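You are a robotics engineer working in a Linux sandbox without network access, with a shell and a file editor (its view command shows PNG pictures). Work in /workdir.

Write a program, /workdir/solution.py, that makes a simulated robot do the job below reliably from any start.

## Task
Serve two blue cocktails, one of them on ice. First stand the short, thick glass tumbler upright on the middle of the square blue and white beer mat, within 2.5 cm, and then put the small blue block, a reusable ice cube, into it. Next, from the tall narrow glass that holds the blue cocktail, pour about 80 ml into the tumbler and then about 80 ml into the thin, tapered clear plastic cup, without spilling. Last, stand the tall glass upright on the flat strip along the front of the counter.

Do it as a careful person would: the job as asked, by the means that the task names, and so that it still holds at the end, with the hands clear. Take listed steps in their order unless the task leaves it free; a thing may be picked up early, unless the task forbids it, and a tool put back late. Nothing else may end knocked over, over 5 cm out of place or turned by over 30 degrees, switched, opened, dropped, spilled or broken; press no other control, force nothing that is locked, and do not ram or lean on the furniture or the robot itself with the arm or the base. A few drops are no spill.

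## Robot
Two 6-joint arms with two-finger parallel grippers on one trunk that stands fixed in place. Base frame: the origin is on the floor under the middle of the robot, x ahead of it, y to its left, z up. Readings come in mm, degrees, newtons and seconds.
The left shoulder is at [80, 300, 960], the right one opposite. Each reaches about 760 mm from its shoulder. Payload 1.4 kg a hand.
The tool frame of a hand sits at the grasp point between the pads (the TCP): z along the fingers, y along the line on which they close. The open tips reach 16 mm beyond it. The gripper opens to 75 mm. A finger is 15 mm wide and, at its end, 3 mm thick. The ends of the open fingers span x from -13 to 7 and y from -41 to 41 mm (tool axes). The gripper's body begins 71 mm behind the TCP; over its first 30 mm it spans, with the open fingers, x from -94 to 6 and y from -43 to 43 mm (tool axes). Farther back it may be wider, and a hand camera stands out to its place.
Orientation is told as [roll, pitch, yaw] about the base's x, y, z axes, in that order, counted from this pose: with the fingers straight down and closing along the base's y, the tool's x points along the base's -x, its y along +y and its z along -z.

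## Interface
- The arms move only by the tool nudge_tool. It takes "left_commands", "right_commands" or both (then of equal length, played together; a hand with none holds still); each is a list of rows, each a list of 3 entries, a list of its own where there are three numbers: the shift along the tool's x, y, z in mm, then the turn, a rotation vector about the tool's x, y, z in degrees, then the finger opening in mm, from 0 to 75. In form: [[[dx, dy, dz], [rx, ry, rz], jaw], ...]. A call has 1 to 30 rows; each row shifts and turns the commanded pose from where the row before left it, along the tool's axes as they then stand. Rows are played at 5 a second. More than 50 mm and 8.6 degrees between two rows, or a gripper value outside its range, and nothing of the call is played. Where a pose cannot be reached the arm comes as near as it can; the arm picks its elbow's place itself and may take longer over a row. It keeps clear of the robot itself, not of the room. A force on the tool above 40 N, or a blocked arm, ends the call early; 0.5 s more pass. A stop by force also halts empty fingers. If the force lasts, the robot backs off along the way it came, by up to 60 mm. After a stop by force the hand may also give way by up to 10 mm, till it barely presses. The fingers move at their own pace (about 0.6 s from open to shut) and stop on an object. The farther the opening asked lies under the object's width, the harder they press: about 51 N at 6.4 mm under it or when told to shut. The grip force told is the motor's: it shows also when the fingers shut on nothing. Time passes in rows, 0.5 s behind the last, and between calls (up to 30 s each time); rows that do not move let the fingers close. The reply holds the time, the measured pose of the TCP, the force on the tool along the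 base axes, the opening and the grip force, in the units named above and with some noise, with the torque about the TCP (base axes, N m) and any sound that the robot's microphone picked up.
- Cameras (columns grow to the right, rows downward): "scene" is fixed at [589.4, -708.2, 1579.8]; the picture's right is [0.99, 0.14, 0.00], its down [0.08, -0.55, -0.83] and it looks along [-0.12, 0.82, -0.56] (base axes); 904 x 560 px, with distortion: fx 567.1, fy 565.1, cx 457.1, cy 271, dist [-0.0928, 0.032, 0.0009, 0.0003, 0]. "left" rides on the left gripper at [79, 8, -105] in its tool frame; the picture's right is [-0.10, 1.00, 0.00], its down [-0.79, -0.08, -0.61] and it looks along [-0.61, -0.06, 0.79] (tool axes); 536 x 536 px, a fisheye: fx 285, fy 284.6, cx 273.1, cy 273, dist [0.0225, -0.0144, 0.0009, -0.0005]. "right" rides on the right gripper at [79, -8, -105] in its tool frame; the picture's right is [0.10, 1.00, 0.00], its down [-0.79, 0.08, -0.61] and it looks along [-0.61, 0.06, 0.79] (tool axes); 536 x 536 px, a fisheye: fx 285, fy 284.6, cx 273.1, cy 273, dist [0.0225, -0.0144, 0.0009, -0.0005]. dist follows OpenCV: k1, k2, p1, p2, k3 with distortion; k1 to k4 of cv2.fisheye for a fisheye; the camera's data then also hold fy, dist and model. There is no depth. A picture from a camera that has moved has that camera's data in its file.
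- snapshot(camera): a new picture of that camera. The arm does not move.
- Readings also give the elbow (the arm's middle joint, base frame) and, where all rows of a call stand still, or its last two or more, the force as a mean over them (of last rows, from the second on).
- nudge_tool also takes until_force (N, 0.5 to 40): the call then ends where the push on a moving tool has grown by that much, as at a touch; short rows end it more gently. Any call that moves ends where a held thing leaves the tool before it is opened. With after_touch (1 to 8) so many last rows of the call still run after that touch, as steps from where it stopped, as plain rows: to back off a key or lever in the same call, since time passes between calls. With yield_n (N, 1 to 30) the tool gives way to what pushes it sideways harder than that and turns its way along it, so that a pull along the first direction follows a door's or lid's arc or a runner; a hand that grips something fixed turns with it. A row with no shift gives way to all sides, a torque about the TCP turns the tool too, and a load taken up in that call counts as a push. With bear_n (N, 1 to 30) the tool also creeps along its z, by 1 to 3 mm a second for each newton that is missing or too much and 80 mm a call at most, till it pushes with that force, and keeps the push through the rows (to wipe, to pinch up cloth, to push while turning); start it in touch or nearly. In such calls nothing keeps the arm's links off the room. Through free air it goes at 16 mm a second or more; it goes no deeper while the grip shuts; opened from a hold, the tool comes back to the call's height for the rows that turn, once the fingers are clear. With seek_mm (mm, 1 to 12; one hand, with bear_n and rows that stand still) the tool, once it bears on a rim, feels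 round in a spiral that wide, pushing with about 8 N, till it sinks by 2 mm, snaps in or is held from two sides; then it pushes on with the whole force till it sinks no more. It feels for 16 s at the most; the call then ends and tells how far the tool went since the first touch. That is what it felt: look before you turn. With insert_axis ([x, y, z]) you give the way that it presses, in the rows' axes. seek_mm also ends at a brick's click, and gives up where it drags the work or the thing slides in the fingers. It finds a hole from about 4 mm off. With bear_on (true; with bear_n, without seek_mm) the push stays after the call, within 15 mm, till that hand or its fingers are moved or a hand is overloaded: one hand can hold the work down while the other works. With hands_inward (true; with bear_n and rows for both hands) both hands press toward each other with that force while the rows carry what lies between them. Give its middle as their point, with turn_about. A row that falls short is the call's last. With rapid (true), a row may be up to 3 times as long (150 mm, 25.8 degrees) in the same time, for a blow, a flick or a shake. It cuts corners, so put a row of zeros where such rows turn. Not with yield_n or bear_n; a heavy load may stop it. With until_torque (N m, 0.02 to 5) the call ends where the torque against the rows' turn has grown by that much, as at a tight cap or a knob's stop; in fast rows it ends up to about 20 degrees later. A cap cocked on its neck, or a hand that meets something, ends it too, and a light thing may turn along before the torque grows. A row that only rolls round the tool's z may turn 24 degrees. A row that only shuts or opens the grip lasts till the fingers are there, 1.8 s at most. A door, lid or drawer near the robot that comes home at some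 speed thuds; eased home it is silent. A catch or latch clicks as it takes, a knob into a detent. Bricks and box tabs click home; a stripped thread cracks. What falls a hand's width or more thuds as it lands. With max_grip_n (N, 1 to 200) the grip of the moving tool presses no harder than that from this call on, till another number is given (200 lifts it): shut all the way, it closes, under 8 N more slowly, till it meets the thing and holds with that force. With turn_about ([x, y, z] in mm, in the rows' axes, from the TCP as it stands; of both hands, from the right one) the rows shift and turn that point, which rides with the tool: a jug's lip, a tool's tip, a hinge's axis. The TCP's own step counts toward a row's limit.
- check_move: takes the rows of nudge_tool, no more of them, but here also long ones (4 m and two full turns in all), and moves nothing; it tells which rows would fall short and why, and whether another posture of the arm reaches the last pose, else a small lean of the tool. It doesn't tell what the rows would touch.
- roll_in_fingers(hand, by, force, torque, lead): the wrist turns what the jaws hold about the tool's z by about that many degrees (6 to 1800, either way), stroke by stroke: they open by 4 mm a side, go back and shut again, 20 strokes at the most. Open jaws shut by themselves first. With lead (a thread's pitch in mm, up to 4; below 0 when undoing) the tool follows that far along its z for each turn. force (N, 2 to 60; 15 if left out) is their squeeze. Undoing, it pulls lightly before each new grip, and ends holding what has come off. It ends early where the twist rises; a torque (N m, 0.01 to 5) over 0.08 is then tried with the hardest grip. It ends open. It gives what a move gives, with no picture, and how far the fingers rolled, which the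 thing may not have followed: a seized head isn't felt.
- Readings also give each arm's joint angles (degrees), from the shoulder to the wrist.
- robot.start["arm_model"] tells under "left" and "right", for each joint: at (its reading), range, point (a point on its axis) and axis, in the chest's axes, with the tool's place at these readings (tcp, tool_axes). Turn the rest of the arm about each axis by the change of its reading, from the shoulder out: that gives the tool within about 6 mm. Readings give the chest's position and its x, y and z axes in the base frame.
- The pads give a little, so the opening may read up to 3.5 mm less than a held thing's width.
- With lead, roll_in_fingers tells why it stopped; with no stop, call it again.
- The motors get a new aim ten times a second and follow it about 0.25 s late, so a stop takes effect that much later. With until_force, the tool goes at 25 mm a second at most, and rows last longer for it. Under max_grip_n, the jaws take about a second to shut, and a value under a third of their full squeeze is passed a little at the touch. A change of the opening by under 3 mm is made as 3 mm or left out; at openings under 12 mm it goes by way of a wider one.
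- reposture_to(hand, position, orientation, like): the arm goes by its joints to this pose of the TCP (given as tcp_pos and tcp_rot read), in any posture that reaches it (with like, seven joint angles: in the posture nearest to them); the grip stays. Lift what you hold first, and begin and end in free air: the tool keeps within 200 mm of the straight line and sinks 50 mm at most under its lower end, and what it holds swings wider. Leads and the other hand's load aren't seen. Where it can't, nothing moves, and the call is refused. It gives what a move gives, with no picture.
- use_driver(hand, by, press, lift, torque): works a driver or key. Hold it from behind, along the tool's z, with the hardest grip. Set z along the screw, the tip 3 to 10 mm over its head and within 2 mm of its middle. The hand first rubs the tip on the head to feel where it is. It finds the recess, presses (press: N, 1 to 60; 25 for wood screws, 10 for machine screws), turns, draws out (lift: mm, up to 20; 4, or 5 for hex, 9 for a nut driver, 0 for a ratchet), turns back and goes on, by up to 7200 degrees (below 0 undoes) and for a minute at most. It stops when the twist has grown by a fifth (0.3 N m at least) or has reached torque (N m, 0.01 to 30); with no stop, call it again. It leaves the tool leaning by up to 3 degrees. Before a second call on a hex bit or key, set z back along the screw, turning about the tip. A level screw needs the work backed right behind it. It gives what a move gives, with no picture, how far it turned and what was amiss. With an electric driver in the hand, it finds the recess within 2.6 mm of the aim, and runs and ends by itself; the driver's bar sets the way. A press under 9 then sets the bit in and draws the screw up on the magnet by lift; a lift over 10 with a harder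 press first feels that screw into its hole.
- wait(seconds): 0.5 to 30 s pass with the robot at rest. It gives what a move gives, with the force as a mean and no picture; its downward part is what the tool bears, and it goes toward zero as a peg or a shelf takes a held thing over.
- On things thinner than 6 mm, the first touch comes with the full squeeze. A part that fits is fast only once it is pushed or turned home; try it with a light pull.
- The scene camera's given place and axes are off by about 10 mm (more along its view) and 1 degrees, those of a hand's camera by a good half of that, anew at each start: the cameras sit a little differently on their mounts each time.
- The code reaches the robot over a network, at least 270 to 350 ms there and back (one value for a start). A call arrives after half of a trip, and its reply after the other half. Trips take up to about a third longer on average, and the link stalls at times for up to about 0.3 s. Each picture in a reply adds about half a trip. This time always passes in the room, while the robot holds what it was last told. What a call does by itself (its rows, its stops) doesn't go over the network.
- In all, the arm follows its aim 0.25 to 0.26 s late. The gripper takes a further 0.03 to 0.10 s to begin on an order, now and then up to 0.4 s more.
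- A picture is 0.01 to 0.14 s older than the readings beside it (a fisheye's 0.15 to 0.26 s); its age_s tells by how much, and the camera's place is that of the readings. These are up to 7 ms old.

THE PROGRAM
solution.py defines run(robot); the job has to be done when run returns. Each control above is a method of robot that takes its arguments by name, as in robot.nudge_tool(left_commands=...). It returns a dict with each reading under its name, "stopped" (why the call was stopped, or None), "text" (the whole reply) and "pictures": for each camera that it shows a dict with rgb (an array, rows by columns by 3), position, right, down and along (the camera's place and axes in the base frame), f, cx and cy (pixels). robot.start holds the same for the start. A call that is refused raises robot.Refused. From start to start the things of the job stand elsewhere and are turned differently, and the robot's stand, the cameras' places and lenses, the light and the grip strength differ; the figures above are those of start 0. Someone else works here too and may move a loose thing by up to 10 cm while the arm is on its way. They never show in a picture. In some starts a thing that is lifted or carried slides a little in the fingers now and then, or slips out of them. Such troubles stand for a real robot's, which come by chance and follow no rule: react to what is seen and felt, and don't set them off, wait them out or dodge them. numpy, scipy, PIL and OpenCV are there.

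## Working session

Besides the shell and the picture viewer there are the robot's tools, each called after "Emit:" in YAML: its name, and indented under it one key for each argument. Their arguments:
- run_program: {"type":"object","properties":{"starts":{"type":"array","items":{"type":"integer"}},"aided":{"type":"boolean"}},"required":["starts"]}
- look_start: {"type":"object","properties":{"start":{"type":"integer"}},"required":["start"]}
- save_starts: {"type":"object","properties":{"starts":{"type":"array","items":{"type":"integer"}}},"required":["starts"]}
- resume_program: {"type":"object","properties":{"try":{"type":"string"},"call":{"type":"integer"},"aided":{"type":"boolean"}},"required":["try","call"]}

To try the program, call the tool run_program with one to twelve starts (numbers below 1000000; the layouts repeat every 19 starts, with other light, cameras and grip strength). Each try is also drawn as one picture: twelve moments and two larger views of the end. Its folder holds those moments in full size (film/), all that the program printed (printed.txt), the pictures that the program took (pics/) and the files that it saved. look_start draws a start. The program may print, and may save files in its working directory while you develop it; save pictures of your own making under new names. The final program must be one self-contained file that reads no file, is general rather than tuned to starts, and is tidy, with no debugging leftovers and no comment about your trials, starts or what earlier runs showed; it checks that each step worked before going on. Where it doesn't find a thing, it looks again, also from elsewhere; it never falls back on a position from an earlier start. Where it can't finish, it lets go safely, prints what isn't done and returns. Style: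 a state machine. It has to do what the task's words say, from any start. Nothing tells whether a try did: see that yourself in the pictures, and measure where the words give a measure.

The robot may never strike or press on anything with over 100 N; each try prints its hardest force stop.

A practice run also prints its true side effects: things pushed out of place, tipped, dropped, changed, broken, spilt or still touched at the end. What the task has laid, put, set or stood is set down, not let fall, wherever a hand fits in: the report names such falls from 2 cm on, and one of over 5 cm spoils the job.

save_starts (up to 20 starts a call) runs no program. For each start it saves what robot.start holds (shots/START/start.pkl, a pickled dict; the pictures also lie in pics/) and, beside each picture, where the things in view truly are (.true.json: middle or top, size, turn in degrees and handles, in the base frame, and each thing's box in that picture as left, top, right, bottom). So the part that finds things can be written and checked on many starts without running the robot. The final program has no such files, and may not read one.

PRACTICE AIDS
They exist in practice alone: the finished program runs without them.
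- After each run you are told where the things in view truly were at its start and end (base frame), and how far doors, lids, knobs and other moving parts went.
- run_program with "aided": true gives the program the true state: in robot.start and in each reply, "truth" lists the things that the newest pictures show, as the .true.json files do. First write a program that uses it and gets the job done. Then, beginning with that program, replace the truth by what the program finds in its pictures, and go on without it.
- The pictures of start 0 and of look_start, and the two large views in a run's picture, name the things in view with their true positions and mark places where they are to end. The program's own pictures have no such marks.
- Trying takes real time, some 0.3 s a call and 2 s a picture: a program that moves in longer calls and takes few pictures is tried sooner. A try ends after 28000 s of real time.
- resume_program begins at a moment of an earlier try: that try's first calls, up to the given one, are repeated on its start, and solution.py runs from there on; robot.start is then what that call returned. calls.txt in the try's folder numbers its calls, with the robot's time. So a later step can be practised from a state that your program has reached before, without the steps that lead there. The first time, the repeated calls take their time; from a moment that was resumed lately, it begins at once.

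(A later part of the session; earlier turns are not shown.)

Emit:
run_program:
  starts: [2,9,13,15,6,8,12,14,16,18,1,5]
  aided: true

```text
start 2: the program ran to its end; ended at 348 s after 147 calls; force stops 0; side effects: none; picture: runs/011_start2/film.png
truly, at the start (base frame, mm): tumbler middle [594.0, -20.0, 946.0], turned 172.0 degrees; beer mat middle [561.0, -169.0, 901.0], turned -99.0 degrees; small block middle [414.0, 22.0, 922.0], turned 89.0 degrees; tall glass middle [466.0, -213.0, 975.0], turned 96.0 degrees; plastic cup middle [700.0, -305.0, 933.0], turned -90.0 degrees; counter front strip top [510.0, 100.0, 900.0], turned -90.0 degrees; fifth lane key middle [403.0, -305.0, 775.0], slid to -0.0 (shut 0.0, open 5.0); third lane key middle [403.0, 186.0, 775.0], slid to -0.0 (shut 0.0, open 5.0); second lane key middle [403.0, 421.0, 775.0], slid to -0.0 (shut 0.0, open 5.0); fourth lane key middle [403.0, -57.0, 775.0], slid to -0.0 (shut 0.0, open 5.0); sixth lane key middle [403.0, -548.0, 775.0], slid to -0.0 (shut 0.0, open 5.0); first lane key middle [403.0, 662.0, 775.0], slid to -0.0 (shut 0.0, open 5.0); fifth cup carrier middle [701.0, -305.0, 886.0], slid to 334.8 (shut 0.0, open 335.0)
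truly, at the end (base frame, mm): tumbler middle [558.0, -161.0, 948.0], turned 109.0 degrees; beer mat middle [561.0, -169.0, 901.0], turned -99.0 degrees; tall glass middle [533.0, -348.0, 975.0], turned 87.0 degrees; plastic cup middle [700.0, -303.0, 933.0], turned -92.0 degrees; counter front strip top [510.0, 100.0, 900.0], turned -90.0 degrees; fifth lane key middle [403.0, -305.0, 775.0], slid to -0.0 (shut 0.0, open 5.0); third lane key middle [403.0, 186.0, 775.0], slid to -0.0 (shut 0.0, open 5.0); sixth lane key middle [403.0, -548.0, 775.0], slid to -0.0 (shut 0.0, open 5.0); fifth cup carrier middle [701.0, -305.0, 886.0], slid to 334.8 (shut 0.0, open 335.0); fourth lane key middle [403.0, -57.0, 775.0], slid to -0.0 (shut 0.0, open 5.0)
truly, parts that move: fifth lane key slides from 0 (shut) to 5 (open) mm: -0 at the start, -0 to -0 on the way, -0 at the end; third lane key slides from 0 (shut) to 5 (open) mm: -0 at the start, -0 to -0 on the way, -0 at the end; second lane key slides from 0 (shut) to 5 (open) mm: -0 at the start, -0 to -0 on the way, -0 at the end; fourth lane key slides from 0 (shut) to 5 (open) mm: -0 at the start, -0 to -0 on the way, -0 at the end; sixth lane key slides from 0 (shut) to 5 (open) mm: -0 at the start, -0 to -0 on the way, -0 at the end; first lane key slides from 0 (shut) to 5 (open) mm: -0 at the start, -0 to -0 on the way, -0 at the end; fifth cup carrier slides from 0 (shut) to 335 (open) mm: 334.8 at the start, 334.8 to 334.8 on the way, 334.8 at the end; third cup carrier slides from 0 (shut) to 318 (open) mm: 0 at the start, 0 to 0 on the way, 0 at the end

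start 9: the program ran to its end; ended at 340 s after 143 calls; force stops 0; side effects: none; picture: runs/011_start9/film.png
truly, at the start (base frame, mm): tumbler middle [498.0, 126.0, 946.0], turned 1.0 degrees; beer mat middle [528.0, -72.0, 901.0], turned -103.0 degrees; small block middle [513.0, 22.0, 922.0], turned -4.0 degrees; tall glass middle [589.0, -229.0, 975.0], turned 127.0 degrees; plastic cup middle [700.0, -255.0, 933.0], turned -90.0 degrees; counter front strip top [510.0, 150.0, 900.0], turned -90.0 degrees; fifth lane key middle [403.0, -255.0, 775.0], slid to -0.0 (shut 0.0, open 5.0); third lane key middle [403.0, 236.0, 775.0], slid to -0.0 (shut 0.0, open 5.0); second lane key middle [403.0, 471.0, 775.0], slid to -0.0 (shut 0.0, open 5.0); sixth lane key middle [403.0, -498.0, 775.0], slid to -0.0 (shut 0.0, open 5.0); fourth lane key middle [403.0, -7.0, 775.0], slid to -0.0 (shut 0.0, open 5.0); fifth cup carrier middle [701.0, -255.0, 886.0], slid to 334.8 (shut 0.0, open 335.0); first lane key middle [403.0, 712.0, 775.0], slid to -0.0 (shut 0.0, open 5.0)
truly, at the end (base frame, mm): tumbler middle [527.0, -82.0, 948.0], turned 9.0 degrees; beer mat middle [528.0, -72.0, 901.0], turned -103.0 degrees; small block middle [527.0, -82.0, 936.0], turned 25.0 degrees; tall glass middle [559.0, -211.0, 975.0], turned 114.0 degrees; plastic cup middle [700.0, -257.0, 933.0], turned -90.0 degrees; counter front strip top [510.0, 150.0, 900.0], turned -90.0 degrees; fifth lane key middle [403.0, -255.0, 775.0], slid to -0.0 (shut 0.0, open 5.0); sixth lane key middle [403.0, -498.0, 775.0], slid to -0.0 (shut 0.0, open 5.0); fifth cup carrier middle [701.0, -255.0, 886.0], slid to 334.8 (shut 0.0, open 335.0)
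truly, parts that move: fifth lane key slides from 0 (shut) to 5 (open) mm: -0 at the start, -0 to -0 on the way, -0 at the end; third lane key slides from 0 (shut) to 5 (open) mm: -0 at the start, -0 to -0 on the way, -0 at the end; second lane key slides from 0 (shut) to 5 (open) mm: -0 at the start, -0 to -0 on the way, -0 at the end; sixth lane key slides from 0 (shut) to 5 (open) mm: -0 at the start, -0 to -0 on the way, -0 at the end; fourth lane key slides from 0 (shut) to 5 (open) mm: -0 at the start, -0 to -0 on the way, -0 at the end; fifth cup carrier slides from 0 (shut) to 335 (open) mm: 334.8 at the start, 334.8 to 334.8 on the way, 334.8 at the end; first lane key slides from 0 (shut) to 5 (open) mm: -0 at the start, -0 to -0 on the way, -0 at the end; fourth cup carrier slides from 0 (shut) to 319 (open) mm: 0 at the start, 0 to 0 on the way, 0 at the end

start 13: the program ran to its end; ended at 335 s after 140 calls; force stops 0; side effects: none; picture: runs/011_start13/film.png
truly, at the start (base frame, mm): tumbler middle [594.0, 37.0, 946.0], turned -84.0 degrees; beer mat middle [457.0, -24.0, 901.0], turned 165.0 degrees; small block middle [427.0, 170.0, 922.0], turned 88.0 degrees; tall glass middle [606.0, -268.0, 975.0], turned -19.0 degrees; plastic cup middle [700.0, -105.0, 933.0], turned -90.0 degrees; counter front strip top [510.0, 300.0, 900.0], turned -90.0 degrees; sixth lane key middle [403.0, -348.0, 775.0], slid to -0.0 (shut 0.0, open 5.0); third lane key middle [403.0, 386.0, 775.0], slid to -0.0 (shut 0.0, open 5.0); fourth lane key middle [403.0, 143.0, 775.0], slid to -0.0 (shut 0.0, open 5.0); fifth lane key middle [403.0, -105.0, 775.0], slid to -0.0 (shut 0.0, open 5.0); second lane key middle [403.0, 621.0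, 775.0], slid to -0.0 (shut 0.0, open 5.0); fifth cup carrier middle [701.0, -105.0, 886.0], slid to 334.8 (shut 0.0, open 335.0)
truly, at the end (base frame, mm): tumbler middle [456.0, -21.0, 948.0], turned -137.0 degrees; beer mat middle [457.0, -24.0, 901.0], turned 165.0 degrees; small block middle [456.0, -21.0, 936.0], turned 51.0 degrees; tall glass middle [546.0, -176.0, 975.0], turned -1.0 degrees; plastic cup middle [700.0, -103.0, 933.0], turned -91.0 degrees; counter front strip top [510.0, 300.0, 900.0], turned -90.0 degrees; sixth lane key middle [403.0, -348.0, 775.0], slid to -0.0 (shut 0.0, open 5.0); fourth lane key middle [403.0, 143.0, 775.0], slid to -0.0 (shut 0.0, open 5.0); fifth lane key middle [403.0, -105.0, 775.0], slid to -0.0 (shut 0.0, open 5.0)
truly, parts that move: sixth lane key slides from 0 (shut) to 5 (open) mm: -0 at the start, -0 to -0 on the way, -0 at the end; third lane key slides from 0 (shut) to 5 (open) mm: -0 at the start, -0 to -0 on the way, -0 at the end; fourth lane key slides from 0 (shut) to 5 (open) mm: -0 at the start, -0 to -0 on the way, -0 at the end; fifth lane key slides from 0 (shut) to 5 (open) mm: -0 at the start, -0 to -0 on the way, -0 at the end; second lane key slides from 0 (shut) to 5 (open) mm: -0 at the start, -0 to -0 on the way, -0 at the end; fifth cup carrier slides from 0 (shut) to 335 (open) mm: 334.8 at the start, 334.8 to 334.8 on the way, 334.8 at the end; sixth cup carrier slides from 0 (shut) to 377 (open) mm: 0 at the start, 0 to 0 on the way, 0 at the end

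start 15: the program ran to its end; ended at 366 s after 173 calls; force stops 0; side effects: none; picture: runs/011_start15/film.png
truly, at the start (base frame, mm): tumbler middle [602.0, 187.0, 946.0], turned 28.0 degrees; beer mat middle [597.0, 12.0, 901.0], turned -176.0 degrees; small block middle [476.0, 92.0, 922.0], turned -26.0 degrees; tall glass middle [459.0, -1.0, 975.0], turned 139.0 degrees; plastic cup middle [700.0, -305.0, 933.0], turned -90.0 degrees; counter front strip top [510.0, 100.0, 900.0], turned -90.0 degrees; fifth lane key middle [403.0, -305.0, 775.0], slid to -0.0 (shut 0.0, open 5.0); third lane key middle [403.0, 186.0, 775.0], slid to -0.0 (shut 0.0, open 5.0); second lane key middle [403.0, 421.0, 775.0], slid to -0.0 (shut 0.0, open 5.0); fourth lane key middle [403.0, -57.0, 775.0], slid to -0.0 (shut 0.0, open 5.0); sixth lane key middle [403.0, -548.0, 775.0], slid to -0.0 (shut 0.0, open 5.0); first lane key middle [403.0, 662.0, 775.0], slid to -0.0 (shut 0.0, open 5.0); fifth cup carrier middle [701.0, -305.0, 886.0], slid to 334.8 (shut 0.0, open 335.0)
truly, at the end (base frame, mm): tumbler middle [600.0, 16.0, 948.0], turned -42.0 degrees; beer mat middle [597.0, 12.0, 901.0], turned -176.0 degrees; small block middle [600.0, 16.0, 936.0], turned -28.0 degrees; tall glass middle [567.0, -204.0, 975.0], turned 177.0 degrees; plastic cup middle [700.0, -305.0, 933.0], turned -90.0 degrees; counter front strip top [510.0, 100.0, 900.0], turned -90.0 degrees; second lane key middle [403.0, 421.0, 775.0], slid to -0.0 (shut 0.0, open 5.0); fifth lane key middle [403.0, -305.0, 775.0], slid to -0.0 (shut 0.0, open 5.0); sixth lane key middle [403.0, -548.0, 775.0], slid to -0.0 (shut 0.0, open 5.0); third lane key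 middle [403.0, 186.0, 775.0], slid to -0.0 (shut 0.0, open 5.0); fifth cup carrier middle [701.0, -305.0, 886.0], slid to 334.8 (shut 0.0, open 335.0); fourth lane key middle [403.0, -57.0, 775.0], slid to -0.0 (shut 0.0, open 5.0)
truly, parts that move: fifth lane key slides from 0 (shut) to 5 (open) mm: -0 at the start, -0 to -0 on the way, -0 at the end; third lane key slides from 0 (shut) to 5 (open) mm: -0 at the start, -0 to -0 on the way, -0 at the end; second lane key slides from 0 (shut) to 5 (open) mm: -0 at the start, -0 to -0 on the way, -0 at the end; fourth lane key slides from 0 (shut) to 5 (open) mm: -0 at the start, -0 to -0 on the way, -0 at the end; sixth lane key slides from 0 (shut) to 5 (open) mm: -0 at the start, -0 to -0 on the way, -0 at the end; first lane key slides from 0 (shut) to 5 (open) mm: -0 at the start, -0 to -0 on the way, -0 at the end; fifth cup carrier slides from 0 (shut) to 335 (open) mm: 334.8 at the start, 334.8 to 334.8 on the way, 334.8 at the end; third cup carrier slides from 0 (shut) to 318 (open) mm: 0 at the start, 0 to 0 on the way, 0 at the end
Setback: the right hand has no free way
Setback: the right hand has no free way
Setback: the right hand has no free way
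Setback: the right hand has no free way
Not done: pouring into the tumbler
Not done: pouring into the cup
Not done: standing the tall glass on the strip

start 6: the program ran to its end; ended at 387 s after 173 calls; force stops 0; side effects: none; picture: runs/011_start6/film.png
truly, at the start (base frame, mm): tumbler middle [580.0, 238.0, 946.0], turned -51.0 degrees; beer mat middle [621.0, -45.0, 901.0], turned 125.0 degrees; small block middle [460.0, 74.0, 922.0], turned 81.0 degrees; tall glass middle [505.0, -168.0, 975.0], turned 85.0 degrees; plastic cup middle [700.0, -205.0, 933.0], turned -90.0 degrees; counter front strip top [510.0, 200.0, 900.0], turned -90.0 degrees; third lane key middle [403.0, 286.0, 775.0], slid to -0.0 (shut 0.0, open 5.0); fifth lane key middle [403.0, -205.0, 775.0], slid to -0.0 (shut 0.0, open 5.0); sixth lane key middle [403.0, -448.0, 775.0], slid to -0.0 (shut 0.0, open 5.0); second lane key middle [403.0, 521.0, 775.0], slid to -0.0 (shut 0.0, open 5.0); fourth lane key middle [403.0, 43.0, 775.0], slid to -0.0 (shut 0.0, open 5.0); fifth cup carrier middle [701.0, -205.0, 886.0], slid to 334.8 (shut 0.0, open 335.0)
truly, at the end (base frame, mm): tumbler middle [629.0, -56.0, 948.0], turned -85.0 degrees; beer mat middle [621.0, -45.0, 901.0], turned 125.0 degrees; tall glass middle [568.0, -265.0, 975.0], turned 80.0 degrees; plastic cup middle [700.0, -203.0, 933.0], turned -90.0 degrees; counter front strip top [510.0, 200.0, 900.0], turned -90.0 degrees; sixth lane key middle [403.0, -448.0, 775.0], slid to -0.0 (shut 0.0, open 5.0); fifth lane key middle [403.0, -205.0, 775.0], slid to -0.0 (shut 0.0, open 5.0); fifth cup carrier middle [701.0, -205.0, 886.0], slid to 334.8 (shut 0.0, open 335.0);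 fourth lane key middle [403.0, 43.0, 775.0], slid to -0.0 (shut 0.0, open 5.0)
truly, parts that move: third lane key slides from 0 (shut) to 5 (open) mm: -0 at the start, -0 to -0 on the way, -0 at the end; fifth lane key slides from 0 (shut) to 5 (open) mm: -0 at the start, -0 to -0 on the way, -0 at the end; sixth lane key slides from 0 (shut) to 5 (open) mm: -0 at the start, -0 to -0 on the way, -0 at the end; second lane key slides from 0 (shut) to 5 (open) mm: -0 at the start, -0 to -0 on the way, -0 at the end; fourth lane key slides from 0 (shut) to 5 (open) mm: -0 at the start, -0 to -0 on the way, -0 at the end; fifth cup carrier slides from 0 (shut) to 335 (open) mm: 334.8 at the start, 334.8 to 334.8 on the way, 334.8 at the end; fourth cup carrier slides from 0 (shut) to 319 (open) mm: 0 at the start, 0 to 0 on the way, 0 at the end; sixth cup carrier slides from 0 (shut) to 377 (open) mm: 0 at the start, 0 to 0 on the way, 0 at the end
Setback: the left hand was stopped: stopped in row 11 (left hand): the held thing left the tool; the commanded pose is now the measured one
Setback: the right hand was stopped: stopped in row 10 (right hand): the arm was blocked; the commanded pose is now the measured one
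Setback: the right hand was stopped: stopped in row 13 (right hand): the arm was blocked; the commanded pose is now the measured one

start 8: the program ran to its end; ended at 230 s after 108 calls; force stops 0; side effects: none; picture: runs/011_start8/film.png
truly, at the start (base frame, mm): tumbler middle [507.0, 293.0, 946.0], turned -108.0 degrees; beer mat middle [625.0, 74.0, 901.0], turned -111.0 degrees; small block middle [405.0, 222.0, 922.0], turned -81.0 degrees; tall glass middle [517.0, -165.0, 975.0], turned 86.0 degrees; plastic cup middle [700.0, -305.0, 933.0], turned -90.0 degrees; counter front strip top [510.0, 100.0, 900.0], turned -90.0 degrees; fifth lane key middle [403.0, -305.0, 775.0], slid to -0.0 (shut 0.0, open 5.0); second lane key middle [403.0, 421.0, 775.0], slid to -0.0 (shut 0.0, open 5.0); third lane key middle [403.0, 186.0, 775.0], slid to -0.0 (shut 0.0, open 5.0); fourth lane key middle [403.0, -57.0, 775.0], slid to -0.0 (shut 0.0, open 5.0); sixth lane key middle [403.0, -548.0, 775.0], slid to -0.0 (shut 0.0, open 5.0); first lane key middle [403.0, 662.0, 775.0], slid to -0.0 (shut 0.0, open 5.0); fifth cup carrier middle [701.0, -305.0, 886.0], slid to 334.8 (shut 0.0, open 335.0)
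truly, at the end (base frame, mm): tumbler middle [628.0, 78.0, 948.0], turned -151.0 degrees; beer mat middle [625.0, 74.0, 901.0], turned -111.0 degrees; small block middle [628.0, 77.0, 936.0], turned -109.0 degrees; tall glass middle [516.0, -169.0, 975.0], turned 121.0 degrees; plastic cup middle [700.0, -305.0, 933.0], turned -90.0 degrees; counter front strip top [510.0, 100.0, 900.0], turned -90.0 degrees; fifth lane key middle [403.0, -305.0, 775.0], slid to -0.0 (shut 0.0, open 5.0); sixth lane key middle [403.0, -548.0, 775.0], slid to -0.0 (shut 0.0, open 5.0); third lane key middle [403.0, 186.0, 775.0], slid to -0.0 (shut 0.0, open 5.0); fourth lane key middle [403.0, -57.0, 775.0], slid to -0.0 (shut 0.0, open 5.0); fifth cup carrier middle [701.0, -305.0, 886.0], slid to 334.8 (shut 0.0, open 335.0)
truly, parts that move: fifth lane key slides from 0 (shut) to 5 (open) mm: -0 at the start, -0 to -0 on the way, -0 at the end; second lane key slides from 0 (shut) to 5 (open) mm: -0 at the start, -0 to -0 on the way, -0 at the end; third lane key slides from 0 (shut) to 5 (open) mm: -0 at the start, -0 to -0 on the way, -0 at the end; fourth lane key slides from 0 (shut) to 5 (open) mm: -0 at the start, -0 to -0 on the way, -0 at the end; sixth lane key slides from 0 (shut) to 5 (open) mm: -0 at the start, -0 to -0 on the way, -0 at the end; first lane key slides from 0 (shut) to 5 (open) mm: -0 at the start, -0 to -0 on the way, -0 at the end; fifth cup carrier slides from 0 (shut) to 335 (open) mm: 334.8 at the start, 334.8 to 334.8 on the way, 334.8 at the end; third cup carrier slides from 0 (shut) to 318 (open) mm: 0 at the start, 0 to 0 on the way, 0 at the end
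Setback: the right hand has no free way
Setback: the right hand has no free way
Setback: the right hand has no free way
Setback: the right hand has no free way
Not done: pouring into the tumbler
Not done: pouring into the cup
Not done: standing the tall glass on the strip

start 12: the program ran to its end; ended at 554 s after 221 calls; force stops 0; side effects: none; picture: runs/011_start12/film.png
truly, at the start (base frame, mm): tumbler middle [458.0, 192.0, 946.0], turned -11.0 degrees; beer mat middle [497.0, -107.0, 901.0], turned -93.0 degrees; small block middle [454.0, 39.0, 922.0], turned 146.0 degrees; tall glass middle [491.0, -251.0, 975.0], turned 2.0 degrees; plastic cup middle [700.0, -255.0, 933.0], turned -90.0 degrees; counter front strip top [510.0, 150.0, 900.0], turned -90.0 degrees; fifth lane key middle [403.0, -255.0, 775.0], slid to -0.0 (shut 0.0, open 5.0); third lane key middle [403.0, 236.0, 775.0], slid to -0.0 (shut 0.0, open 5.0); second lane key middle [403.0, 471.0, 775.0], slid to -0.0 (shut 0.0, open 5.0); sixth lane key middle [403.0, -498.0, 775.0], slid to -0.0 (shut 0.0, open 5.0); fourth lane key middle [403.0, -7.0, 775.0], slid to -0.0 (shut 0.0, open 5.0); fifth cup carrier middle [701.0, -255.0, 886.0], slid to 334.8 (shut 0.0, open 335.0); first lane key middle [403.0, 712.0, 775.0], slid to -0.0 (shut 0.0, open 5.0)
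truly, at the end (base frame, mm): tumbler middle [492.0, -107.0, 948.0], turned -80.0 degrees; beer mat middle [479.0, -98.0, 901.0], turned -89.0 degrees; tall glass middle [497.0, -302.0, 975.0], turned -22.0 degrees; plastic cup middle [701.0, -253.0, 933.0], turned -89.0 degrees; counter front strip top [510.0, 150.0, 900.0], turned -90.0 degrees; fifth lane key middle [403.0, -255.0, 775.0], slid to -0.0 (shut 0.0, open 5.0); sixth lane key middle [403.0, -498.0, 775.0], slid to -0.0 (shut 0.0, open 5.0); fifth cup carrier middle [701.0, -255.0, 886.0], slid to 334.8 (shut 0.0, open 335.0)
truly, parts that move: fifth lane key slides from 0 (shut) to 5 (open) mm: -0 at the start, -0 to -0 on the way, -0 at the end; third lane key slides from 0 (shut) to 5 (open) mm: -0 at the start, -0 to -0 on the way, -0 at the end; second lane key slides from 0 (shut) to 5 (open) mm: -0 at the start, -0 to -0 on the way, -0 at the end; sixth lane key slides from 0 (shut) to 5 (open) mm: -0 at the start, -0 to -0 on the way, -0 at the end; fourth lane key slides from 0 (shut) to 5 (open) mm: -0 at the start, -0 to -0 on the way, -0 at the end; fifth cup carrier slides from 0 (shut) to 335 (open) mm: 334.8 at the start, 334.8 to 334.8 on the way, 334.8 at the end; first lane key slides from 0 (shut) to 5 (open) mm: -0 at the start, -0 to -0 on the way, -0 at the end; third cup carrier slides from 0 (shut) to 318 (open) mm: 0 at the start, 0 to 0 on the way, 0 at the end
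Setback: the cup can't be found
Setback: the cup can't be found

start 14: the program ran to its end; ended at 316 s after 137 calls; force stops 0; side effects: none; picture: runs/011_start14/film.png
truly, at the start (base frame, mm): tumbler middle [604.0, 99.0, 946.0], turned 27.0 degrees; beer mat middle [509.0, -51.0, 901.0], turned 177.0 degrees; small block middle [421.0, 172.0, 922.0], turned 21.0 degrees; tall glass middle [422.0, -181.0, 975.0], turned 113.0 degrees; plastic cup middle [700.0, -205.0, 933.0], turned -90.0 degrees; counter front strip top [510.0, 200.0, 900.0], turned -90.0 degrees; third lane key middle [403.0, 286.0, 775.0], slid to -0.0 (shut 0.0, open 5.0); fifth lane key middle [403.0, -205.0, 775.0], slid to -0.0 (shut 0.0, open 5.0); sixth lane key middle [403.0, -448.0, 775.0], slid to -0.0 (shut 0.0, open 5.0); second lane key middle [403.0, 521.0, 775.0], slid to -0.0 (shut 0.0, open 5.0); fourth lane key middle [403.0, 43.0, 775.0], slid to -0.0 (shut 0.0, open 5.0); fifth cup carrier middle [701.0, -205.0, 886.0], slid to 334.8 (shut 0.0, open 335.0)
truly, at the end (base frame, mm): tumbler middle [514.0, -52.0, 948.0], turned -25.0 degrees; beer mat middle [509.0, -51.0, 901.0], turned 177.0 degrees; small block middle [513.0, -52.0, 936.0], turned 49.0 degrees; tall glass middle [508.0, -238.0, 975.0], turned 133.0 degrees; plastic cup middle [701.0, -203.0, 933.0], turned -90.0 degrees; counter front strip top [510.0, 200.0, 900.0], turned -90.0 degrees; sixth lane key middle [403.0, -448.0, 775.0], slid to -0.0 (shut 0.0, open 5.0); fifth lane key middle [403.0, -205.0, 775.0], slid to -0.0 (shut 0.0, open 5.0); fourth lane key middle [403.0, 43.0, 775.0], slid to -0.0 (shut 0.0, open 5.0)
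truly, parts that move: third lane key slides from 0 (shut) to 5 (open) mm: -0 at the start, -0 to -0 on the way, -0 at the end; fifth lane key slides from 0 (shut) to 5 (open) mm: -0 at the start, -0 to -0 on the way, -0 at the end; sixth lane key slides from 0 (shut) to 5 (open) mm: -0 at the start, -0 to -0 on the way, -0 at the end; second lane key slides from 0 (shut) to 5 (open) mm: -0 at the start, -0 to -0 on the way, -0 at the end; fourth lane key slides from 0 (shut) to 5 (open) mm: -0 at the start, -0 to -0 on the way, -0 at the end; fifth cup carrier slides from 0 (shut) to 335 (open) mm: 334.8 at the start, 334.8 to 334.8 on the way, 334.8 at the end; third cup carrier slides from 0 (shut) to 318 (open) mm: 0 at the start, 0 to 0 on the way, 0 at the end; fourth cup carrier slides from 0 (shut) to 319 (open) mm: 0 at the start, 0 to 0 on the way, 0 at the end

start 16: the program ran to its end; ended at 319 s after 137 calls; force stops 0; side effects: none; picture: runs/011_start16/film.png
truly, at the start (base frame, mm): tumbler middle [602.0, 145.0, 946.0], turned -146.0 degrees; beer mat middle [458.0, -142.0, 901.0], turned -89.0 degrees; small block middle [498.0, 82.0, 922.0], turned 57.0 degrees; tall glass middle [600.0, -247.0, 975.0], turned -127.0 degrees; plastic cup middle [700.0, -105.0, 933.0], turned -90.0 degrees; counter front strip top [510.0, 300.0, 900.0], turned -90.0 degrees; sixth lane key middle [403.0, -348.0, 775.0], slid to -0.0 (shut 0.0, open 5.0); fourth lane key middle [403.0, 143.0, 775.0], slid to -0.0 (shut 0.0, open 5.0); fifth lane key middle [403.0, -105.0, 775.0], slid to -0.0 (shut 0.0, open 5.0); second lane key middle [403.0, 621.0, 775.0], slid to -0.0 (shut 0.0, open 5.0); fifth cup carrier middle [701.0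, -105.0, 886.0], slid to 334.8 (shut 0.0, open 335.0)
truly, at the end (base frame, mm): tumbler middle [459.0, -139.0, 948.0], turned 161.0 degrees; beer mat middle [458.0, -142.0, 901.0], turned -89.0 degrees; small block middle [459.0, -139.0, 936.0], turned 30.0 degrees; tall glass middle [563.0, 26.0, 975.0], turned -129.0 degrees; plastic cup middle [702.0, -107.0, 933.0], turned -88.0 degrees; counter front strip top [510.0, 300.0, 900.0], turned -90.0 degrees; sixth lane key middle [403.0, -348.0, 775.0], slid to -0.0 (shut 0.0, open 5.0); fourth lane key middle [403.0, 143.0, 775.0], slid to -0.0 (shut 0.0, open 5.0); fifth lane key middle [403.0, -105.0, 775.0], slid to -0.0 (shut 0.0, open 5.0)
truly, parts that move: sixth lane key slides from 0 (shut) to 5 (open) mm: -0 at the start, -0 to -0 on the way, -0 at the end; fourth lane key slides from 0 (shut) to 5 (open) mm: -0 at the start, -0 to -0 on the way, -0 at the end; fifth lane key slides from 0 (shut) to 5 (open) mm: -0 at the start, -0 to -0 on the way, -0 at the end; second lane key slides from 0 (shut) to 5 (open) mm: -0 at the start, -0 to -0 on the way, -0 at the end; fifth cup carrier slides from 0 (shut) to 335 (open) mm: 334.8 at the start, 334.7 to 334.8 on the way, 334.7 at the end; third lane key slides from 0 (shut) to 5 (open) mm: -0 at the start, -0 to -0 on the way, -0 at the end; fourth cup carrier slides from 0 (shut) to 319 (open) mm: 0 at the start, 0 to 0 on the way, 0 at the end

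start 18: the program ran to its end; ended at 327 s after 146 calls; force stops 0; side effects: none; picture: runs/011_start18/film.png
truly, at the start (base frame, mm): tumbler middle [485.0, 86.0, 946.0], turned 155.0 degrees; beer mat middle [596.0, -48.0, 901.0], turned 105.0 degrees; small block middle [426.0, -49.0, 922.0], turned 56.0 degrees; tall glass middle [570.0, -196.0, 975.0], turned 93.0 degrees; plastic cup middle [700.0, -305.0, 933.0], turned -90.0 degrees; counter front strip top [510.0, 100.0, 900.0], turned -90.0 degrees; fifth lane key middle [403.0, -305.0, 775.0], slid to -0.0 (shut 0.0, open 5.0); third lane key middle [403.0, 186.0, 775.0], slid to -0.0 (shut 0.0, open 5.0); second lane key middle [403.0, 421.0, 775.0], slid to -0.0 (shut 0.0, open 5.0); fourth lane key middle [403.0, -57.0, 775.0], slid to -0.0 (shut 0.0, open 5.0); sixth lane key middle [403.0, -548.0, 775.0], slid to -0.0 (shut 0.0, open 5.0); first lane key middle [403.0, 662.0, 775.0], slid to -0.0 (shut 0.0, open 5.0); fifth cup carrier middle [701.0, -305.0, 886.0], slid to 334.8 (shut 0.0, open 335.0)
truly, at the end (base frame, mm): tumbler middle [595.0, -51.0, 948.0], turned 136.0 degrees; beer mat middle [596.0, -48.0, 901.0], turned 105.0 degrees; small block middle [594.0, -51.0, 936.0], turned 116.0 degrees; tall glass middle [540.0, -246.0, 975.0], turned 81.0 degrees; plastic cup middle [701.0, -307.0, 933.0], turned -90.0 degrees; counter front strip top [510.0, 100.0, 900.0], turned -90.0 degrees; fifth lane key middle [403.0, -305.0, 775.0], slid to -0.0 (shut 0.0, open 5.0); second lane key middle [403.0, 421.0, 775.0], slid to -0.0 (shut 0.0, open 5.0); sixth lane key middle [403.0, -548.0, 775.0], slid to -0.0 (shut 0.0, open 5.0); third lane key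 middle [403.0, 186.0, 775.0], slid to -0.0 (shut 0.0, open 5.0); fifth cup carrier middle [701.0, -305.0, 886.0], slid to 334.8 (shut 0.0, open 335.0); first lane key middle [403.0, 662.0, 775.0], slid to -0.0 (shut 0.0, open 5.0); fourth lane key middle [403.0, -57.0, 775.0], slid to -0.0 (shut 0.0, open 5.0)
truly, parts that move: fifth lane key slides from 0 (shut) to 5 (open) mm: -0 at the start, -0 to -0 on the way, -0 at the end; third lane key slides from 0 (shut) to 5 (open) mm: -0 at the start, -0 to -0 on the way, -0 at the end; second lane key slides from 0 (shut) to 5 (open) mm: -0 at the start, -0 to -0 on the way, -0 at the end; fourth lane key slides from 0 (shut) to 5 (open) mm: -0 at the start, -0 to -0 on the way, -0 at the end; sixth lane key slides from 0 (shut) to 5 (open) mm: -0 at the start, -0 to -0 on the way, -0 at the end; first lane key slides from 0 (shut) to 5 (open) mm: -0 at the start, -0 to -0 on the way, -0 at the end; fifth cup carrier slides from 0 (shut) to 335 (open) mm: 334.8 at the start, 334.8 to 334.8 on the way, 334.8 at the end; fourth cup carrier slides from 0 (shut) to 319 (open) mm: 0 at the start, 0 to 0 on the way, 0 at the end
Setback: the right hand was stopped: stopped in row 10 (right hand): the arm was blocked; the commanded pose is now the measured one

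start 1: the program ran to its end; ended at 319 s after 133 calls; force stops 0; side effects: none; picture: runs/011_start1/film.png
truly, at the start (base frame, mm): tumbler middle [538.0, 125.0, 946.0], turned -54.0 degrees; beer mat middle [560.0, -88.0, 901.0], turned -93.0 degrees; small block middle [466.0, -113.0, 922.0], turned -47.0 degrees; tall glass middle [478.0, -308.0, 975.0], turned 36.0 degrees; plastic cup middle [700.0, -255.0, 933.0], turned -90.0 degrees; counter front strip top [510.0, 150.0, 900.0], turned -90.0 degrees; fifth lane key middle [403.0, -255.0, 775.0], slid to -0.0 (shut 0.0, open 5.0); third lane key middle [403.0, 236.0, 775.0], slid to -0.0 (shut 0.0, open 5.0); second lane key middle [403.0, 471.0, 775.0], slid to -0.0 (shut 0.0, open 5.0); fourth lane key middle [403.0, -7.0, 775.0], slid to -0.0 (shut 0.0, open 5.0); sixth lane key middle [403.0, -498.0, 775.0], slid to -0.0 (shut 0.0, open 5.0); fifth cup carrier middle [701.0, -255.0, 886.0], slid to 334.8 (shut 0.0, open 335.0); first lane key middle [403.0, 712.0, 775.0], slid to -0.0 (shut 0.0, open 5.0)
truly, at the end (base frame, mm): tumbler middle [556.0, -92.0, 948.0], turned -92.0 degrees; beer mat middle [560.0, -88.0, 901.0], turned -94.0 degrees; small block middle [556.0, -92.0, 936.0], turned -66.0 degrees; tall glass middle [531.0, -296.0, 975.0], turned 8.0 degrees; plastic cup middle [701.0, -253.0, 933.0], turned -91.0 degrees; counter front strip top [510.0, 150.0, 900.0], turned -90.0 degrees; fifth lane key middle [403.0, -255.0, 775.0], slid to -0.0 (shut 0.0, open 5.0); sixth lane key middle [403.0, -498.0, 775.0], slid to -0.0 (shut 0.0, open 5.0); fifth cup carrier middle [701.0, -255.0, 886.0], slid to 334.8 (shut 0.0, open 335.0)
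truly, parts that move: fifth lane key slides from 0 (shut) to 5 (open) mm: -0 at the start, -0 to -0 on the way, -0 at the end; third lane key slides from 0 (shut) to 5 (open) mm: -0 at the start, -0 to -0 on the way, -0 at the end; second lane key slides from 0 (shut) to 5 (open) mm: -0 at the start, -0 to -0 on the way, -0 at the end; fourth lane key slides from 0 (shut) to 5 (open) mm: -0 at the start, -0 to -0 on the way, -0 at the end; sixth lane key slides from 0 (shut) to 5 (open) mm: -0 at the start, -0 to -0 on the way, -0 at the end; fifth cup carrier slides from 0 (shut) to 335 (open) mm: 334.8 at the start, 334.8 to 334.8 on the way, 334.8 at the end; first lane key slides from 0 (shut) to 5 (open) mm: -0 at the start, -0 to -0 on the way, -0 at the end; sixth cup carrier slides from 0 (shut) to 377 (open) mm: 0 at the start, 0 to 0 on the way, 0 at the end

start 5: the program ran to its end; ended at 322 s after 141 calls; force stops 0; side effects: none; picture: runs/011_start5/film.png
truly, at the start (base frame, mm): tumbler middle [589.0, 22.0, 946.0], turned 175.0 degrees; beer mat middle [449.0, -241.0, 901.0], turned 87.0 degrees; small block middle [454.0, -112.0, 922.0], turned -47.0 degrees; tall glass middle [621.0, -466.0, 975.0], turned 131.0 degrees; plastic cup middle [700.0, -305.0, 933.0], turned -90.0 degrees; counter front strip top [510.0, 100.0, 900.0], turned -90.0 degrees; fifth lane key middle [403.0, -305.0, 775.0], slid to -0.0 (shut 0.0, open 5.0); third lane key middle [403.0, 186.0, 775.0], slid to -0.0 (shut 0.0, open 5.0); second lane key middle [403.0, 421.0, 775.0], slid to -0.0 (shut 0.0, open 5.0); sixth lane key middle [403.0, -548.0, 775.0], slid to -0.0 (shut 0.0, open 5.0); fourth lane key middle [403.0, -57.0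, 775.0], slid to -0.0 (shut 0.0, open 5.0); first lane key middle [403.0, 662.0, 775.0], slid to -0.0 (shut 0.0, open 5.0); fifth cup carrier middle [701.0, -305.0, 886.0], slid to 334.8 (shut 0.0, open 335.0)
truly, at the end (base frame, mm): tumbler middle [458.0, -235.0, 948.0], turned 137.0 degrees; beer mat middle [453.0, -239.0, 901.0], turned 87.0 degrees; small block middle [458.0, -235.0, 936.0], turned -81.0 degrees; tall glass middle [553.0, -359.0, 975.0], turned 132.0 degrees; plastic cup middle [701.0, -307.0, 933.0], turned -92.0 degrees; counter front strip top [510.0, 100.0, 900.0], turned -90.0 degrees; second lane key middle [403.0, 421.0, 775.0], slid to -0.0 (shut 0.0, open 5.0); fifth lane key middle [403.0, -305.0, 775.0], slid to -0.0 (shut 0.0, open 5.0); third lane key middle [403.0, 186.0, 775.0], slid to -0.0 (shut 0.0, open 5.0); sixth lane key middle [403.0, -548.0, 775.0], slid to -0.0 (shut 0.0, open 5.0); fifth cup carrier middle [701.0, -305.0, 886.0], slid to 334.8 (shut 0.0, open 335.0); first lane key middle [403.0, 662.0, 775.0], slid to -0.0 (shut 0.0, open 5.0); fourth lane key middle [403.0, -57.0, 775.0], slid to -0.0 (shut 0.0, open 5.0)
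truly, parts that move: fifth lane key slides from 0 (shut) to 5 (open) mm: -0 at the start, -0 to -0 on the way, -0 at the end; third lane key slides from 0 (shut) to 5 (open) mm: -0 at the start, -0 to -0 on the way, -0 at the end; second lane key slides from 0 (shut) to 5 (open) mm: -0 at the start, -0 to -0 on the way, -0 at the end; sixth lane key slides from 0 (shut) to 5 (open) mm: -0 at the start, -0 to -0 on the way, -0 at the end; fourth lane key slides from 0 (shut) to 5 (open) mm: -0 at the start, -0 to -0 on the way, -0 at the end; first lane key slides from 0 (shut) to 5 (open) mm: -0 at the start, -0 to -0 on the way, -0 at the end; fifth cup carrier slides from 0 (shut) to 335 (open) mm: 334.8 at the start, 334.8 to 334.8 on the way, 334.8 at the end; fourth cup carrier slides from 0 (shut) to 319 (open) mm: 0 at the start, 0 to 0 on the way, 0 at the end
```

```bash
cd /workdir; for r in runs/011_start*; do echo "$(basename $r) $(dev/notes.sh 'GAUGE' $r | grep -v '###' | sed -E "s/.*V ([0-9.]+) .'tumbler': \(?([-0-9.]+)\)?, 'cup': \(?([-0-9.]+)\)?. lag ([-0-9.]+)/\1|\2|\3|\4/" | awk -F'|' '{printf "%.0f(%.0f,%.0f L%.1f) ",$1,$2,$3,$4}')"; done; dev/notes.sh 'TRUTH|STOPPED|REJECT' runs/011_start* | cut -c1-130
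```

```text
011_start1 196(0,0 L1.8) 141(55,0 L1.8) 141(55,0 L1.8) 112(84,0 L1.6) 112(84,0 L1.6) 63(84,50 L1.8) 63(84,50 L1.8) 37(84,75 L2.6) 
011_start12 192(0,0 L1.8) 138(55,0 L1.6) 138(54,0 L1.6) 119(74,0 L1.5) 117(74,0 L1.5) 55(74,62 L2.4) 55(74,62 L2.4) 39(74,78 L2.5) 
011_start13 192(0,0 L1.8) 136(56,0 L1.7) 136(56,0 L1.7) 116(76,0 L1.7) 118(76,0 L1.7) 63(76,55 L1.5) 63(76,55 L1.5) 41(76,77 L1.5) 
011_start14 192(0,0 L1.8) 143(49,0 L2.4) 143(49,0 L2.4) 102(90,0 L2.2) 108(90,0 L2.2) 40(90,68 L1.3) 40(90,68 L1.3) 26(90,82 L2.1) 
011_start15 
011_start16 206(0,0 L1.8) 156(50,0 L2.6) 156(50,0 L2.6) 126(80,0 L2.3) 126(80,0 L2.3) 71(80,56 L2.8) 71(80,56 L2.8) 42(80,84 L2.5) 
011_start18 198(0,0 L1.8) 198(0,0 L1.8) 142(56,0 L1.5) 138(60,0 L1.5) 117(80,0 L1.3) 117(80,0 L1.3) 68(80,49 L1.8) 68(80,49 L1.8) 39(80,78 L2.2) 
011_start2 195(0,0 L1.8) 131(64,0 L1.7) 130(65,0 L1.7) 109(86,0 L1.0) 110(86,0 L1.0) 72(86,38 L1.9) 73(86,37 L1.9) 36(86,74 L2.8) 
011_start5 194(0,0 L1.8) 146(48,0 L2.1) 145(48,0 L2.1) 115(79,0 L2.0) 117(79,0 L2.0) 61(79,55 L3.5) 59(79,58 L3.5) 32(79,85 L3.4) 
011_start6 193(0,0 L1.8) 195(0,0 L1.8) 140(55,0 L1.9) 136(59,0 L1.9) 114(81,0 L1.7) 112(81,0 L1.7) 63(81,50 L1.8) 61(81,51 L1.8) 35(81,77 L2.5) 
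011_start8 
011_start9 191(0,0 L1.8) 142(49,0 L2.4) 142(49,0 L2.4) 111(80,0 L2.7) 114(80,0 L2.7) 58(80,56 L1.8) 58(80,56 L1.8) 20(80,93 L1.2) 
### runs/011_start1
### runs/011_start12
#138 t342 TRUTH moved small block [495. -114. 940.] -> [548. -148. 937.]
#140 t345 TRUTH moved beer mat [497. -107. 901.] -> [486. -95. 901.]
#140 t345 TRUTH moved small block [548. -148. 937.] -> [512. -112. 936.]
#141 t346 TRUTH moved small block [512. -112. 936.] -> [495. -109. 937.]
### runs/011_start13
### runs/011_start14
#21 t47 TRUTH moved tumbler [604. 99. 946.] -> [626. 177. 946.]
### runs/011_start15
### runs/011_start16
### runs/011_start18
#18 t39 TRUTH moved tumbler [485. 86. 946.] -> [540. 51. 946.]
#90 t175 STOPPED stopped in row 10 (right hand): the arm was blocked; the commanded pose is now the measured one
### runs/011_start2
### runs/011_start5
### runs/011_start6
#29 t61 STOPPED stopped in row 11 (left hand): the held thing left the tool; the commanded pose is now the measured one
#111 t222 STOPPED stopped in row 10 (right hand): the arm was blocked; the commanded pose is now the measured one
#116 t232 STOPPED stopped in row 13 (right hand): the arm was blocked; the commanded pose is now the measured one
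### runs/011_start8
### runs/011_start9
```

```bash
cd /workdir && dev/notes.sh '.' runs/011_start8 | grep -A22 '== take_glass' | tail -12 | cut -c1-170;  dev/notes.sh '.' runs/011_start15 | grep -B8 -A2 -m1 SETBACK | cut -c1-170
```

```text
#78 t152 last look glass [-0.8 -2.9]
#80 t157 settled right at [520. -178. 988.] err [-1.3 0.1 -1.2] [0.1 0.2 -0.1] trim [-0.2 0.8 -0.9 -0.5 -0.3 -0.4]
#81 t159 grip 0.0 -> 61.6 err [-1.7 -0.5 -2.1] [-0. 0.2 -0.3]
#83 t166 settled right at [520. -178. 1018.] err [-1.7 0.1 -2. ] [-0.1 0.3 -0.1] trim [0.1 0.7 -0. 0.9 0.2 -0.1]
#83 t166 holds glass right pitch 75.0 az -7 width 61.6 61.6 foot [86.6 0. 21.5] offsets [-1.1 0.3 0.2 2.9 -0.3 -1.7 8.4 -1.7 3. ]
#83 t166 == aim_pour
#83 t166 -- inspect tumbler
#85 t172 saw right tumbler score 0.87 z 3.9 tilt [0. 0.7] d 298 map-true [10. -11.2]
#85 t172 == gauge_glass
#87 t177 located 0.91 shift [0.2 0. -1.3] grip 89.1 lean [0.1 -0.1 0. ]
#87 t177 level (195.24, 0.76) bounds (120, 320) expected None
#87 t177 SETBACK the right hand has no free way
#129 t265 -- inspect tumbler
#131 t270 saw right mat score 0.83 z 1.9 tilt [0.2 0.8] d 301 map-true [-2.3 -3.8]
#131 t270 saw right tumbler score 0.84 z 3.5 tilt [0.2 0.8] d 298 map-true [-2. -3.5]
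#131 t270 == gauge_glass
#133 t275 located 0.49 shift [-7.3 -1.7 5.6] grip 84.4 lean [0.6 7.2 -0. ]
#135 t278 saw right tumbler score 0.96 z 3.2 tilt [-0.2 0.4] d 265 map-true [-1.8 -3.5]
#135 t278 located 0.43 shift [6.1 -2.5 7.4] grip 97.9 lean [1. 1.7 -0. ]
#137 t282 located 0.48 shift [-18.2 0.1 4. ] grip 73.7 lean [-0.6 2.4 0. ]
#137 t282 SETBACK the right hand has no free way
#137 t282 == recover
#138 t284 == aim_pour
```

```bash
cd /workdir && dev/notes.sh '.' runs/011_start12 | awk -F'[# ]' '$2>=122 && $2<=146' | cut -c1-170; python3 dev/tgap.py 011 2>/dev/null || (cd dev; python3 tgap.py 011)
```

```text
#122 t313 miss scene mat span 66
#122 t313 miss scene mat span 260
#122 t313 saw scene glass score 0.99 z 1.8 tilt [0.1 -0. ] d 886 map-true [-1.3 1.7]
#122 t313 saw scene tumbler score 0.77 z 0.3 tilt [0. -0.] d 950 map-true [0.5 3.9]
#122 t313 -- pick tumbler
#123 t316 grip 36.0 -> 36.4 err [0.1 -0.2 -3.2] [-0.1 0.6 -0.1]
#123 t316 -- inspect tumbler
#125 t318 saw right tumbler score 1.00 z 1.2 tilt [-0.1 -1.3] d 241 map-true [0.3 3.8]
#129 t325 settled right at [478. -85. 1045.] err [-0.3 -1.3 0.8] [0.2 -0.3 0.1] trim [0.1 0.7 -0.2 0.1 0.6 0.3]
#130 t325 saw right tumbler score 1.00 z 0.4 tilt [-0.1 -0.9] d 237 map-true [0.1 3.7]
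#130 t325 last look tumbler [0. 0.]
#133 t332 settled right at [478. -85. 985.] err [1. 0.7 0.4] [0.2 -0. 0.2] trim [0. -1. 0.6 -0.4 0.4 -0.1]
#134 t333 grip 0.0 -> 4.9 err [0.8 0.8 -0.4] [0.2 0.1 0.2]
#137 t339 settled right at [478. -85. 1015.] err [-0.2 -2.1 -3.3] [-0.5 0.5 0.1] trim [0.1 1.1 -0.4 -0.5 0.1 0.3]
#137 t339 holds tumbler right pitch 25.0 az 23 width 4.9 2.1 foot [30. -37.5 79. ] offsets [-0.2 0.6 0.1 3.4 0.9 -0.6 9.9 6.7 2.6]
#137 t339 == place_tumbler
#137 t339 -- inspect mat
#138 t342 TRUTH moved small block [495. -114. 940.] -> [548. -148. 937.]
#139 t342 saw right mat score 0.91 z -1.4 tilt [-0.6 0.7] d 198 map-true [0.6 3.2]
#139 t342 -- set_down
#140 t345 TRUTH moved beer mat [497. -107. 901.] -> [486. -95. 901.]
#140 t345 TRUTH moved small block [548. -148. 937.] -> [512. -112. 936.]
#141 t346 TRUTH moved small block [512. -112. 936.] -> [495. -109. 937.]
#142 t348 settled right at [477. -72. 1016.] err [3.9 0.1 1.9] [0.1 -0.7 0.1] trim [0.3 -0.3 0.1 1.3 -0.8 0.6]
#144 t352 settled right at [477. -72. 992.] err [3.9 -1.5 -17.3] [-1.4 1.5 -0. ] trim [-0. 1. 2.1 -0.9 -0.1 0.3]
#146 t357 grip 36.0 -> 36.0 err [5.5 -2.5 -31.1] [-1.9 1.9 -0.3]
011_start1 take 29@403 take+s 32@396 aim_pour 30@493 gauge 41@490 tip 44@492 tip+s 43@502 stand 26@447
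011_start12 take 40@411 take+s 39@411 aim_pour 29@518 gauge 37@424 tip 36@602 tip+s 38@432 stand 22@423 stand+s 21@423
011_start13 take 45@539 take+s 42@537 aim_pour 30@567 gauge 41@446 tip 45@627 tip+s 42@455 stand 28@487 stand+s 26@490
011_start14 take 29@367 take+s 29@364 aim_pour 32@462 gauge 41@598 tip 41@597 tip+s 40@479 stand 25@433
011_start15 take_cube 46@689 take_cube+s 44@689 take 16@487 take+s 39@483 aim_pour 32@557 gauge 48@574 give_up 74@497 give_up+s 88@500
011_start16 take 44@534 take+s 42@530 aim_pour 31@540 gauge 40@390 tip 43@628 tip+s 43@394 stand 30@588
    _start18 90 tip_glass/tip_glass stopped in row 10 (right hand): the arm was blocke
011_start18 take 44@499 take+s 43@495 aim_pour 36@540 gauge 49@538 tip 90@530 tip+s 43@547 stand 25@456 stand+s 25@456
011_start2 take 41@404 take+s 40@401 aim_pour 33@456 gauge 41@475 tip 44@478 tip+s 41@483 stand 25@459
011_start5 take 46@574 take+s 44@572 aim_pour 23@377 gauge 35@603 tip 39@603 tip+s 34@367 stand 22@493
    1_start6 29 take_tumbler/pick stopped in row 11 (left hand): the held thing left
    1_start6 111 tip_glass/tip_glass stopped in row 10 (right hand): the arm was blocke
    1_start6 116 gauge_glass/gauge_glass stopped in row 13 (right hand): the arm was blocke
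011_start6 take 42@443 take+s 38@440 aim_pour 39@572 gauge 88@562 tip 89@563 tip+s 42@575 stand 26@481 stand+s 25@482
011_start8 take 38@460 take+s 36@456 aim_pour 37@538 gauge 54@649 give_up 42@457
011_start9 take 41@527 take+s 42@521 aim_pour 28@486 gauge 37@473 tip 39@475 tip+s 39@484 stand 25@477 stand+s 24@479
```

```bash
cd /workdir && dev/notes.sh '==|SETBACK|holds|saw .* (tumbler|mat|cup)|grip 36' runs/011_start12 | awk -F'[# ]' '$2<=123 || ($2>=146 && $2<160)' | sed -E 's/ tilt \[[^]]*\]//; s/ offsets.*//' | cut -c1-120
```

```text
### runs/011_start12
#0 t0 == prepare
#4 t7 == survey
#5 t7 saw scene mat score 0.98 z 8.0 d 954 map-true [24.4 7.8]
#5 t7 saw scene tumbler score 0.99 z -3.1 d 1146 map-true [23. 9.2]
#7 t12 saw right mat score 1.00 z 12.5 d 362 map-true [8.3 1.6]
#10 t18 saw left tumbler score 1.00 z 0.9 d 280 map-true [1.1 2.1]
#16 t35 saw left tumbler score 1.00 z -0.4 d 295 map-true [1.1 2.3]
#38 t106 SETBACK the cup can't be found
#38 t106 == recover
#39 t112 == survey
#40 t112 saw scene mat score 1.00 z -1.7 d 962 map-true [-0.8 0.9]
#40 t112 saw scene tumbler score 0.99 z -1.7 d 1145 map-true [-1.7 1.4]
#46 t131 saw left tumbler score 1.00 z -0.8 d 291 map-true [-1.5 1.7]
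#49 t139 saw right mat score 1.00 z -0.8 d 283 map-true [-0.8 1. ]
#68 t202 SETBACK the cup can't be found
#68 t202 == recover
#69 t207 == survey
#70 t207 saw scene mat score 1.00 z -1.7 d 961 map-true [-1.7 0.6]
#70 t207 saw scene tumbler score 0.99 z -1.9 d 1146 map-true [-2.2 1.3]
#73 t215 saw right cup score 0.79 z -4.9 d 311 map-true [-0.7 2. ]
#73 t215 == take_tumbler
#74 t215 saw scene mat score 0.67 z -1.5 d 961 map-true [-2.2 0.5]
#74 t215 saw scene tumbler score 0.99 z -2.0 d 1146 map-true [-2.8 1.2]
#76 t224 grip 36.0 -> 36.0 err [-2.5 -0.5 1.2] [-0.2 0.1 0.3]
#78 t227 saw left tumbler score 0.72 z 4.6 d 193 map-true [-1.6 0.3]
#81 t231 saw left tumbler score 0.81 z 1.1 d 196 map-true [-1.5 0.1]
#86 t242 holds tumbler left pitch 52.0 az 21 width 6.6 6.6 foot [64.1 37.5 56.5]
#86 t242 == place_tumbler
#88 t248 saw left mat score 1.00 z 2.8 d 189 map-true [-0.1 -0.8]
#94 t262 grip 36.0 -> 35.7 err [-1.1 0.8 -14.1] [0.8 0.8 -0.1]
#96 t264 saw left tumbler score 0.80 z 2.9 d 206 map-true [2.6 7.9]
#96 t264 == take_cube
#97 t264 saw scene tumbler score 0.87 z 5.9 d 943 map-true [1. 5.5]
#110 t293 holds cube right pitch 30.0 az 55 width 44.4 44.4 foot [22.5 0. 42.9]
#110 t293 == lower_cube
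#112 t296 saw right tumbler score 0.99 z 2.0 d 286 map-true [0.6 4.4]
#120 t313 == check_ice
#121 t313 saw right tumbler score 0.95 z -0.4 d 241 map-true [0.2 4. ]
#121 t313 saw right cup score 0.76 z -5.0 d 393 map-true [3.4 1.7]
#121 t313 == take_tumbler
#122 t313 saw scene tumbler score 0.77 z 0.3 d 950 map-true [0.5 3.9]
#123 t316 grip 36.0 -> 36.4 err [0.1 -0.2 -3.2] [-0.1 0.6 -0.1]
#146 t357 grip 36.0 -> 36.0 err [5.5 -2.5 -31.1] [-1.9 1.9 -0.3]
#148 t360 saw right tumbler score 1.00 z 1.2 d 258 map-true [0.1 5.9]
#148 t360 == take_glass
#149 t360 saw scene tumbler score 1.00 z 3.0 d 954 map-true [0.4 5.2]
#152 t366 saw right tumbler score 0.86 z 0.2 d 364 map-true [0.2 4.6]
```

```bash
cd /workdir/dev && python3 show.py tumbler 011_start12:88,96,130,139,148 011_start15:133 | cut -c1-150
```

```text
Traceback (most recent call last):
  File "/workdir/dev/show.py", line 4, in <module>
    for a,(r,h,v,T) in ((a.split(':')[0],x) for a in sys.argv[2:] for x in replay(m,'runs/'+a.split(':')[0],lambda r:str(r['n']) in a.split(':')[1].split(','))):
                       ^^^^^^^^^^^^^^^^^^^^^^^^^^^^^^^^^^^^^^^^^^^^^^^^^^^^^^^^^^^^^^^^^^^^^^^^^^^^^^^^^^^^^^^^^^^^^^^^^^^^^^^^^^^^^^^^^^^^^^^^^^^^^^^^^^^^^^^^^
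  File "/workdir/dev/show.py", line 4, in <genexpr>
    for a,(r,h,v,T) in ((a.split(':')[0],x) for a in sys.argv[2:] for x in replay(m,'runs/'+a.split(':')[0],lambda r:str(r['n']) in a.split(':')[1].split(','))):
                                                                           ~~~~~~^^^^^^^^^^^^^^^^^^^^^^^^^^^^^^^^^^^^^^^^^^^^^^^^^^^^^^^^^^^^^^^^^^^^^^^^^^^^^^
  File "/workdir/dev/runv.py", line 5, in replay
    log=pickle.load(open(run+'/log.pkl','rb')); T={}
                    ~~~~^^^^^^^^^^^^^^^^^^^^^
FileNotFoundError: [Errno 2] No such file or directory: 'runs/011_start12/log.pkl'
```

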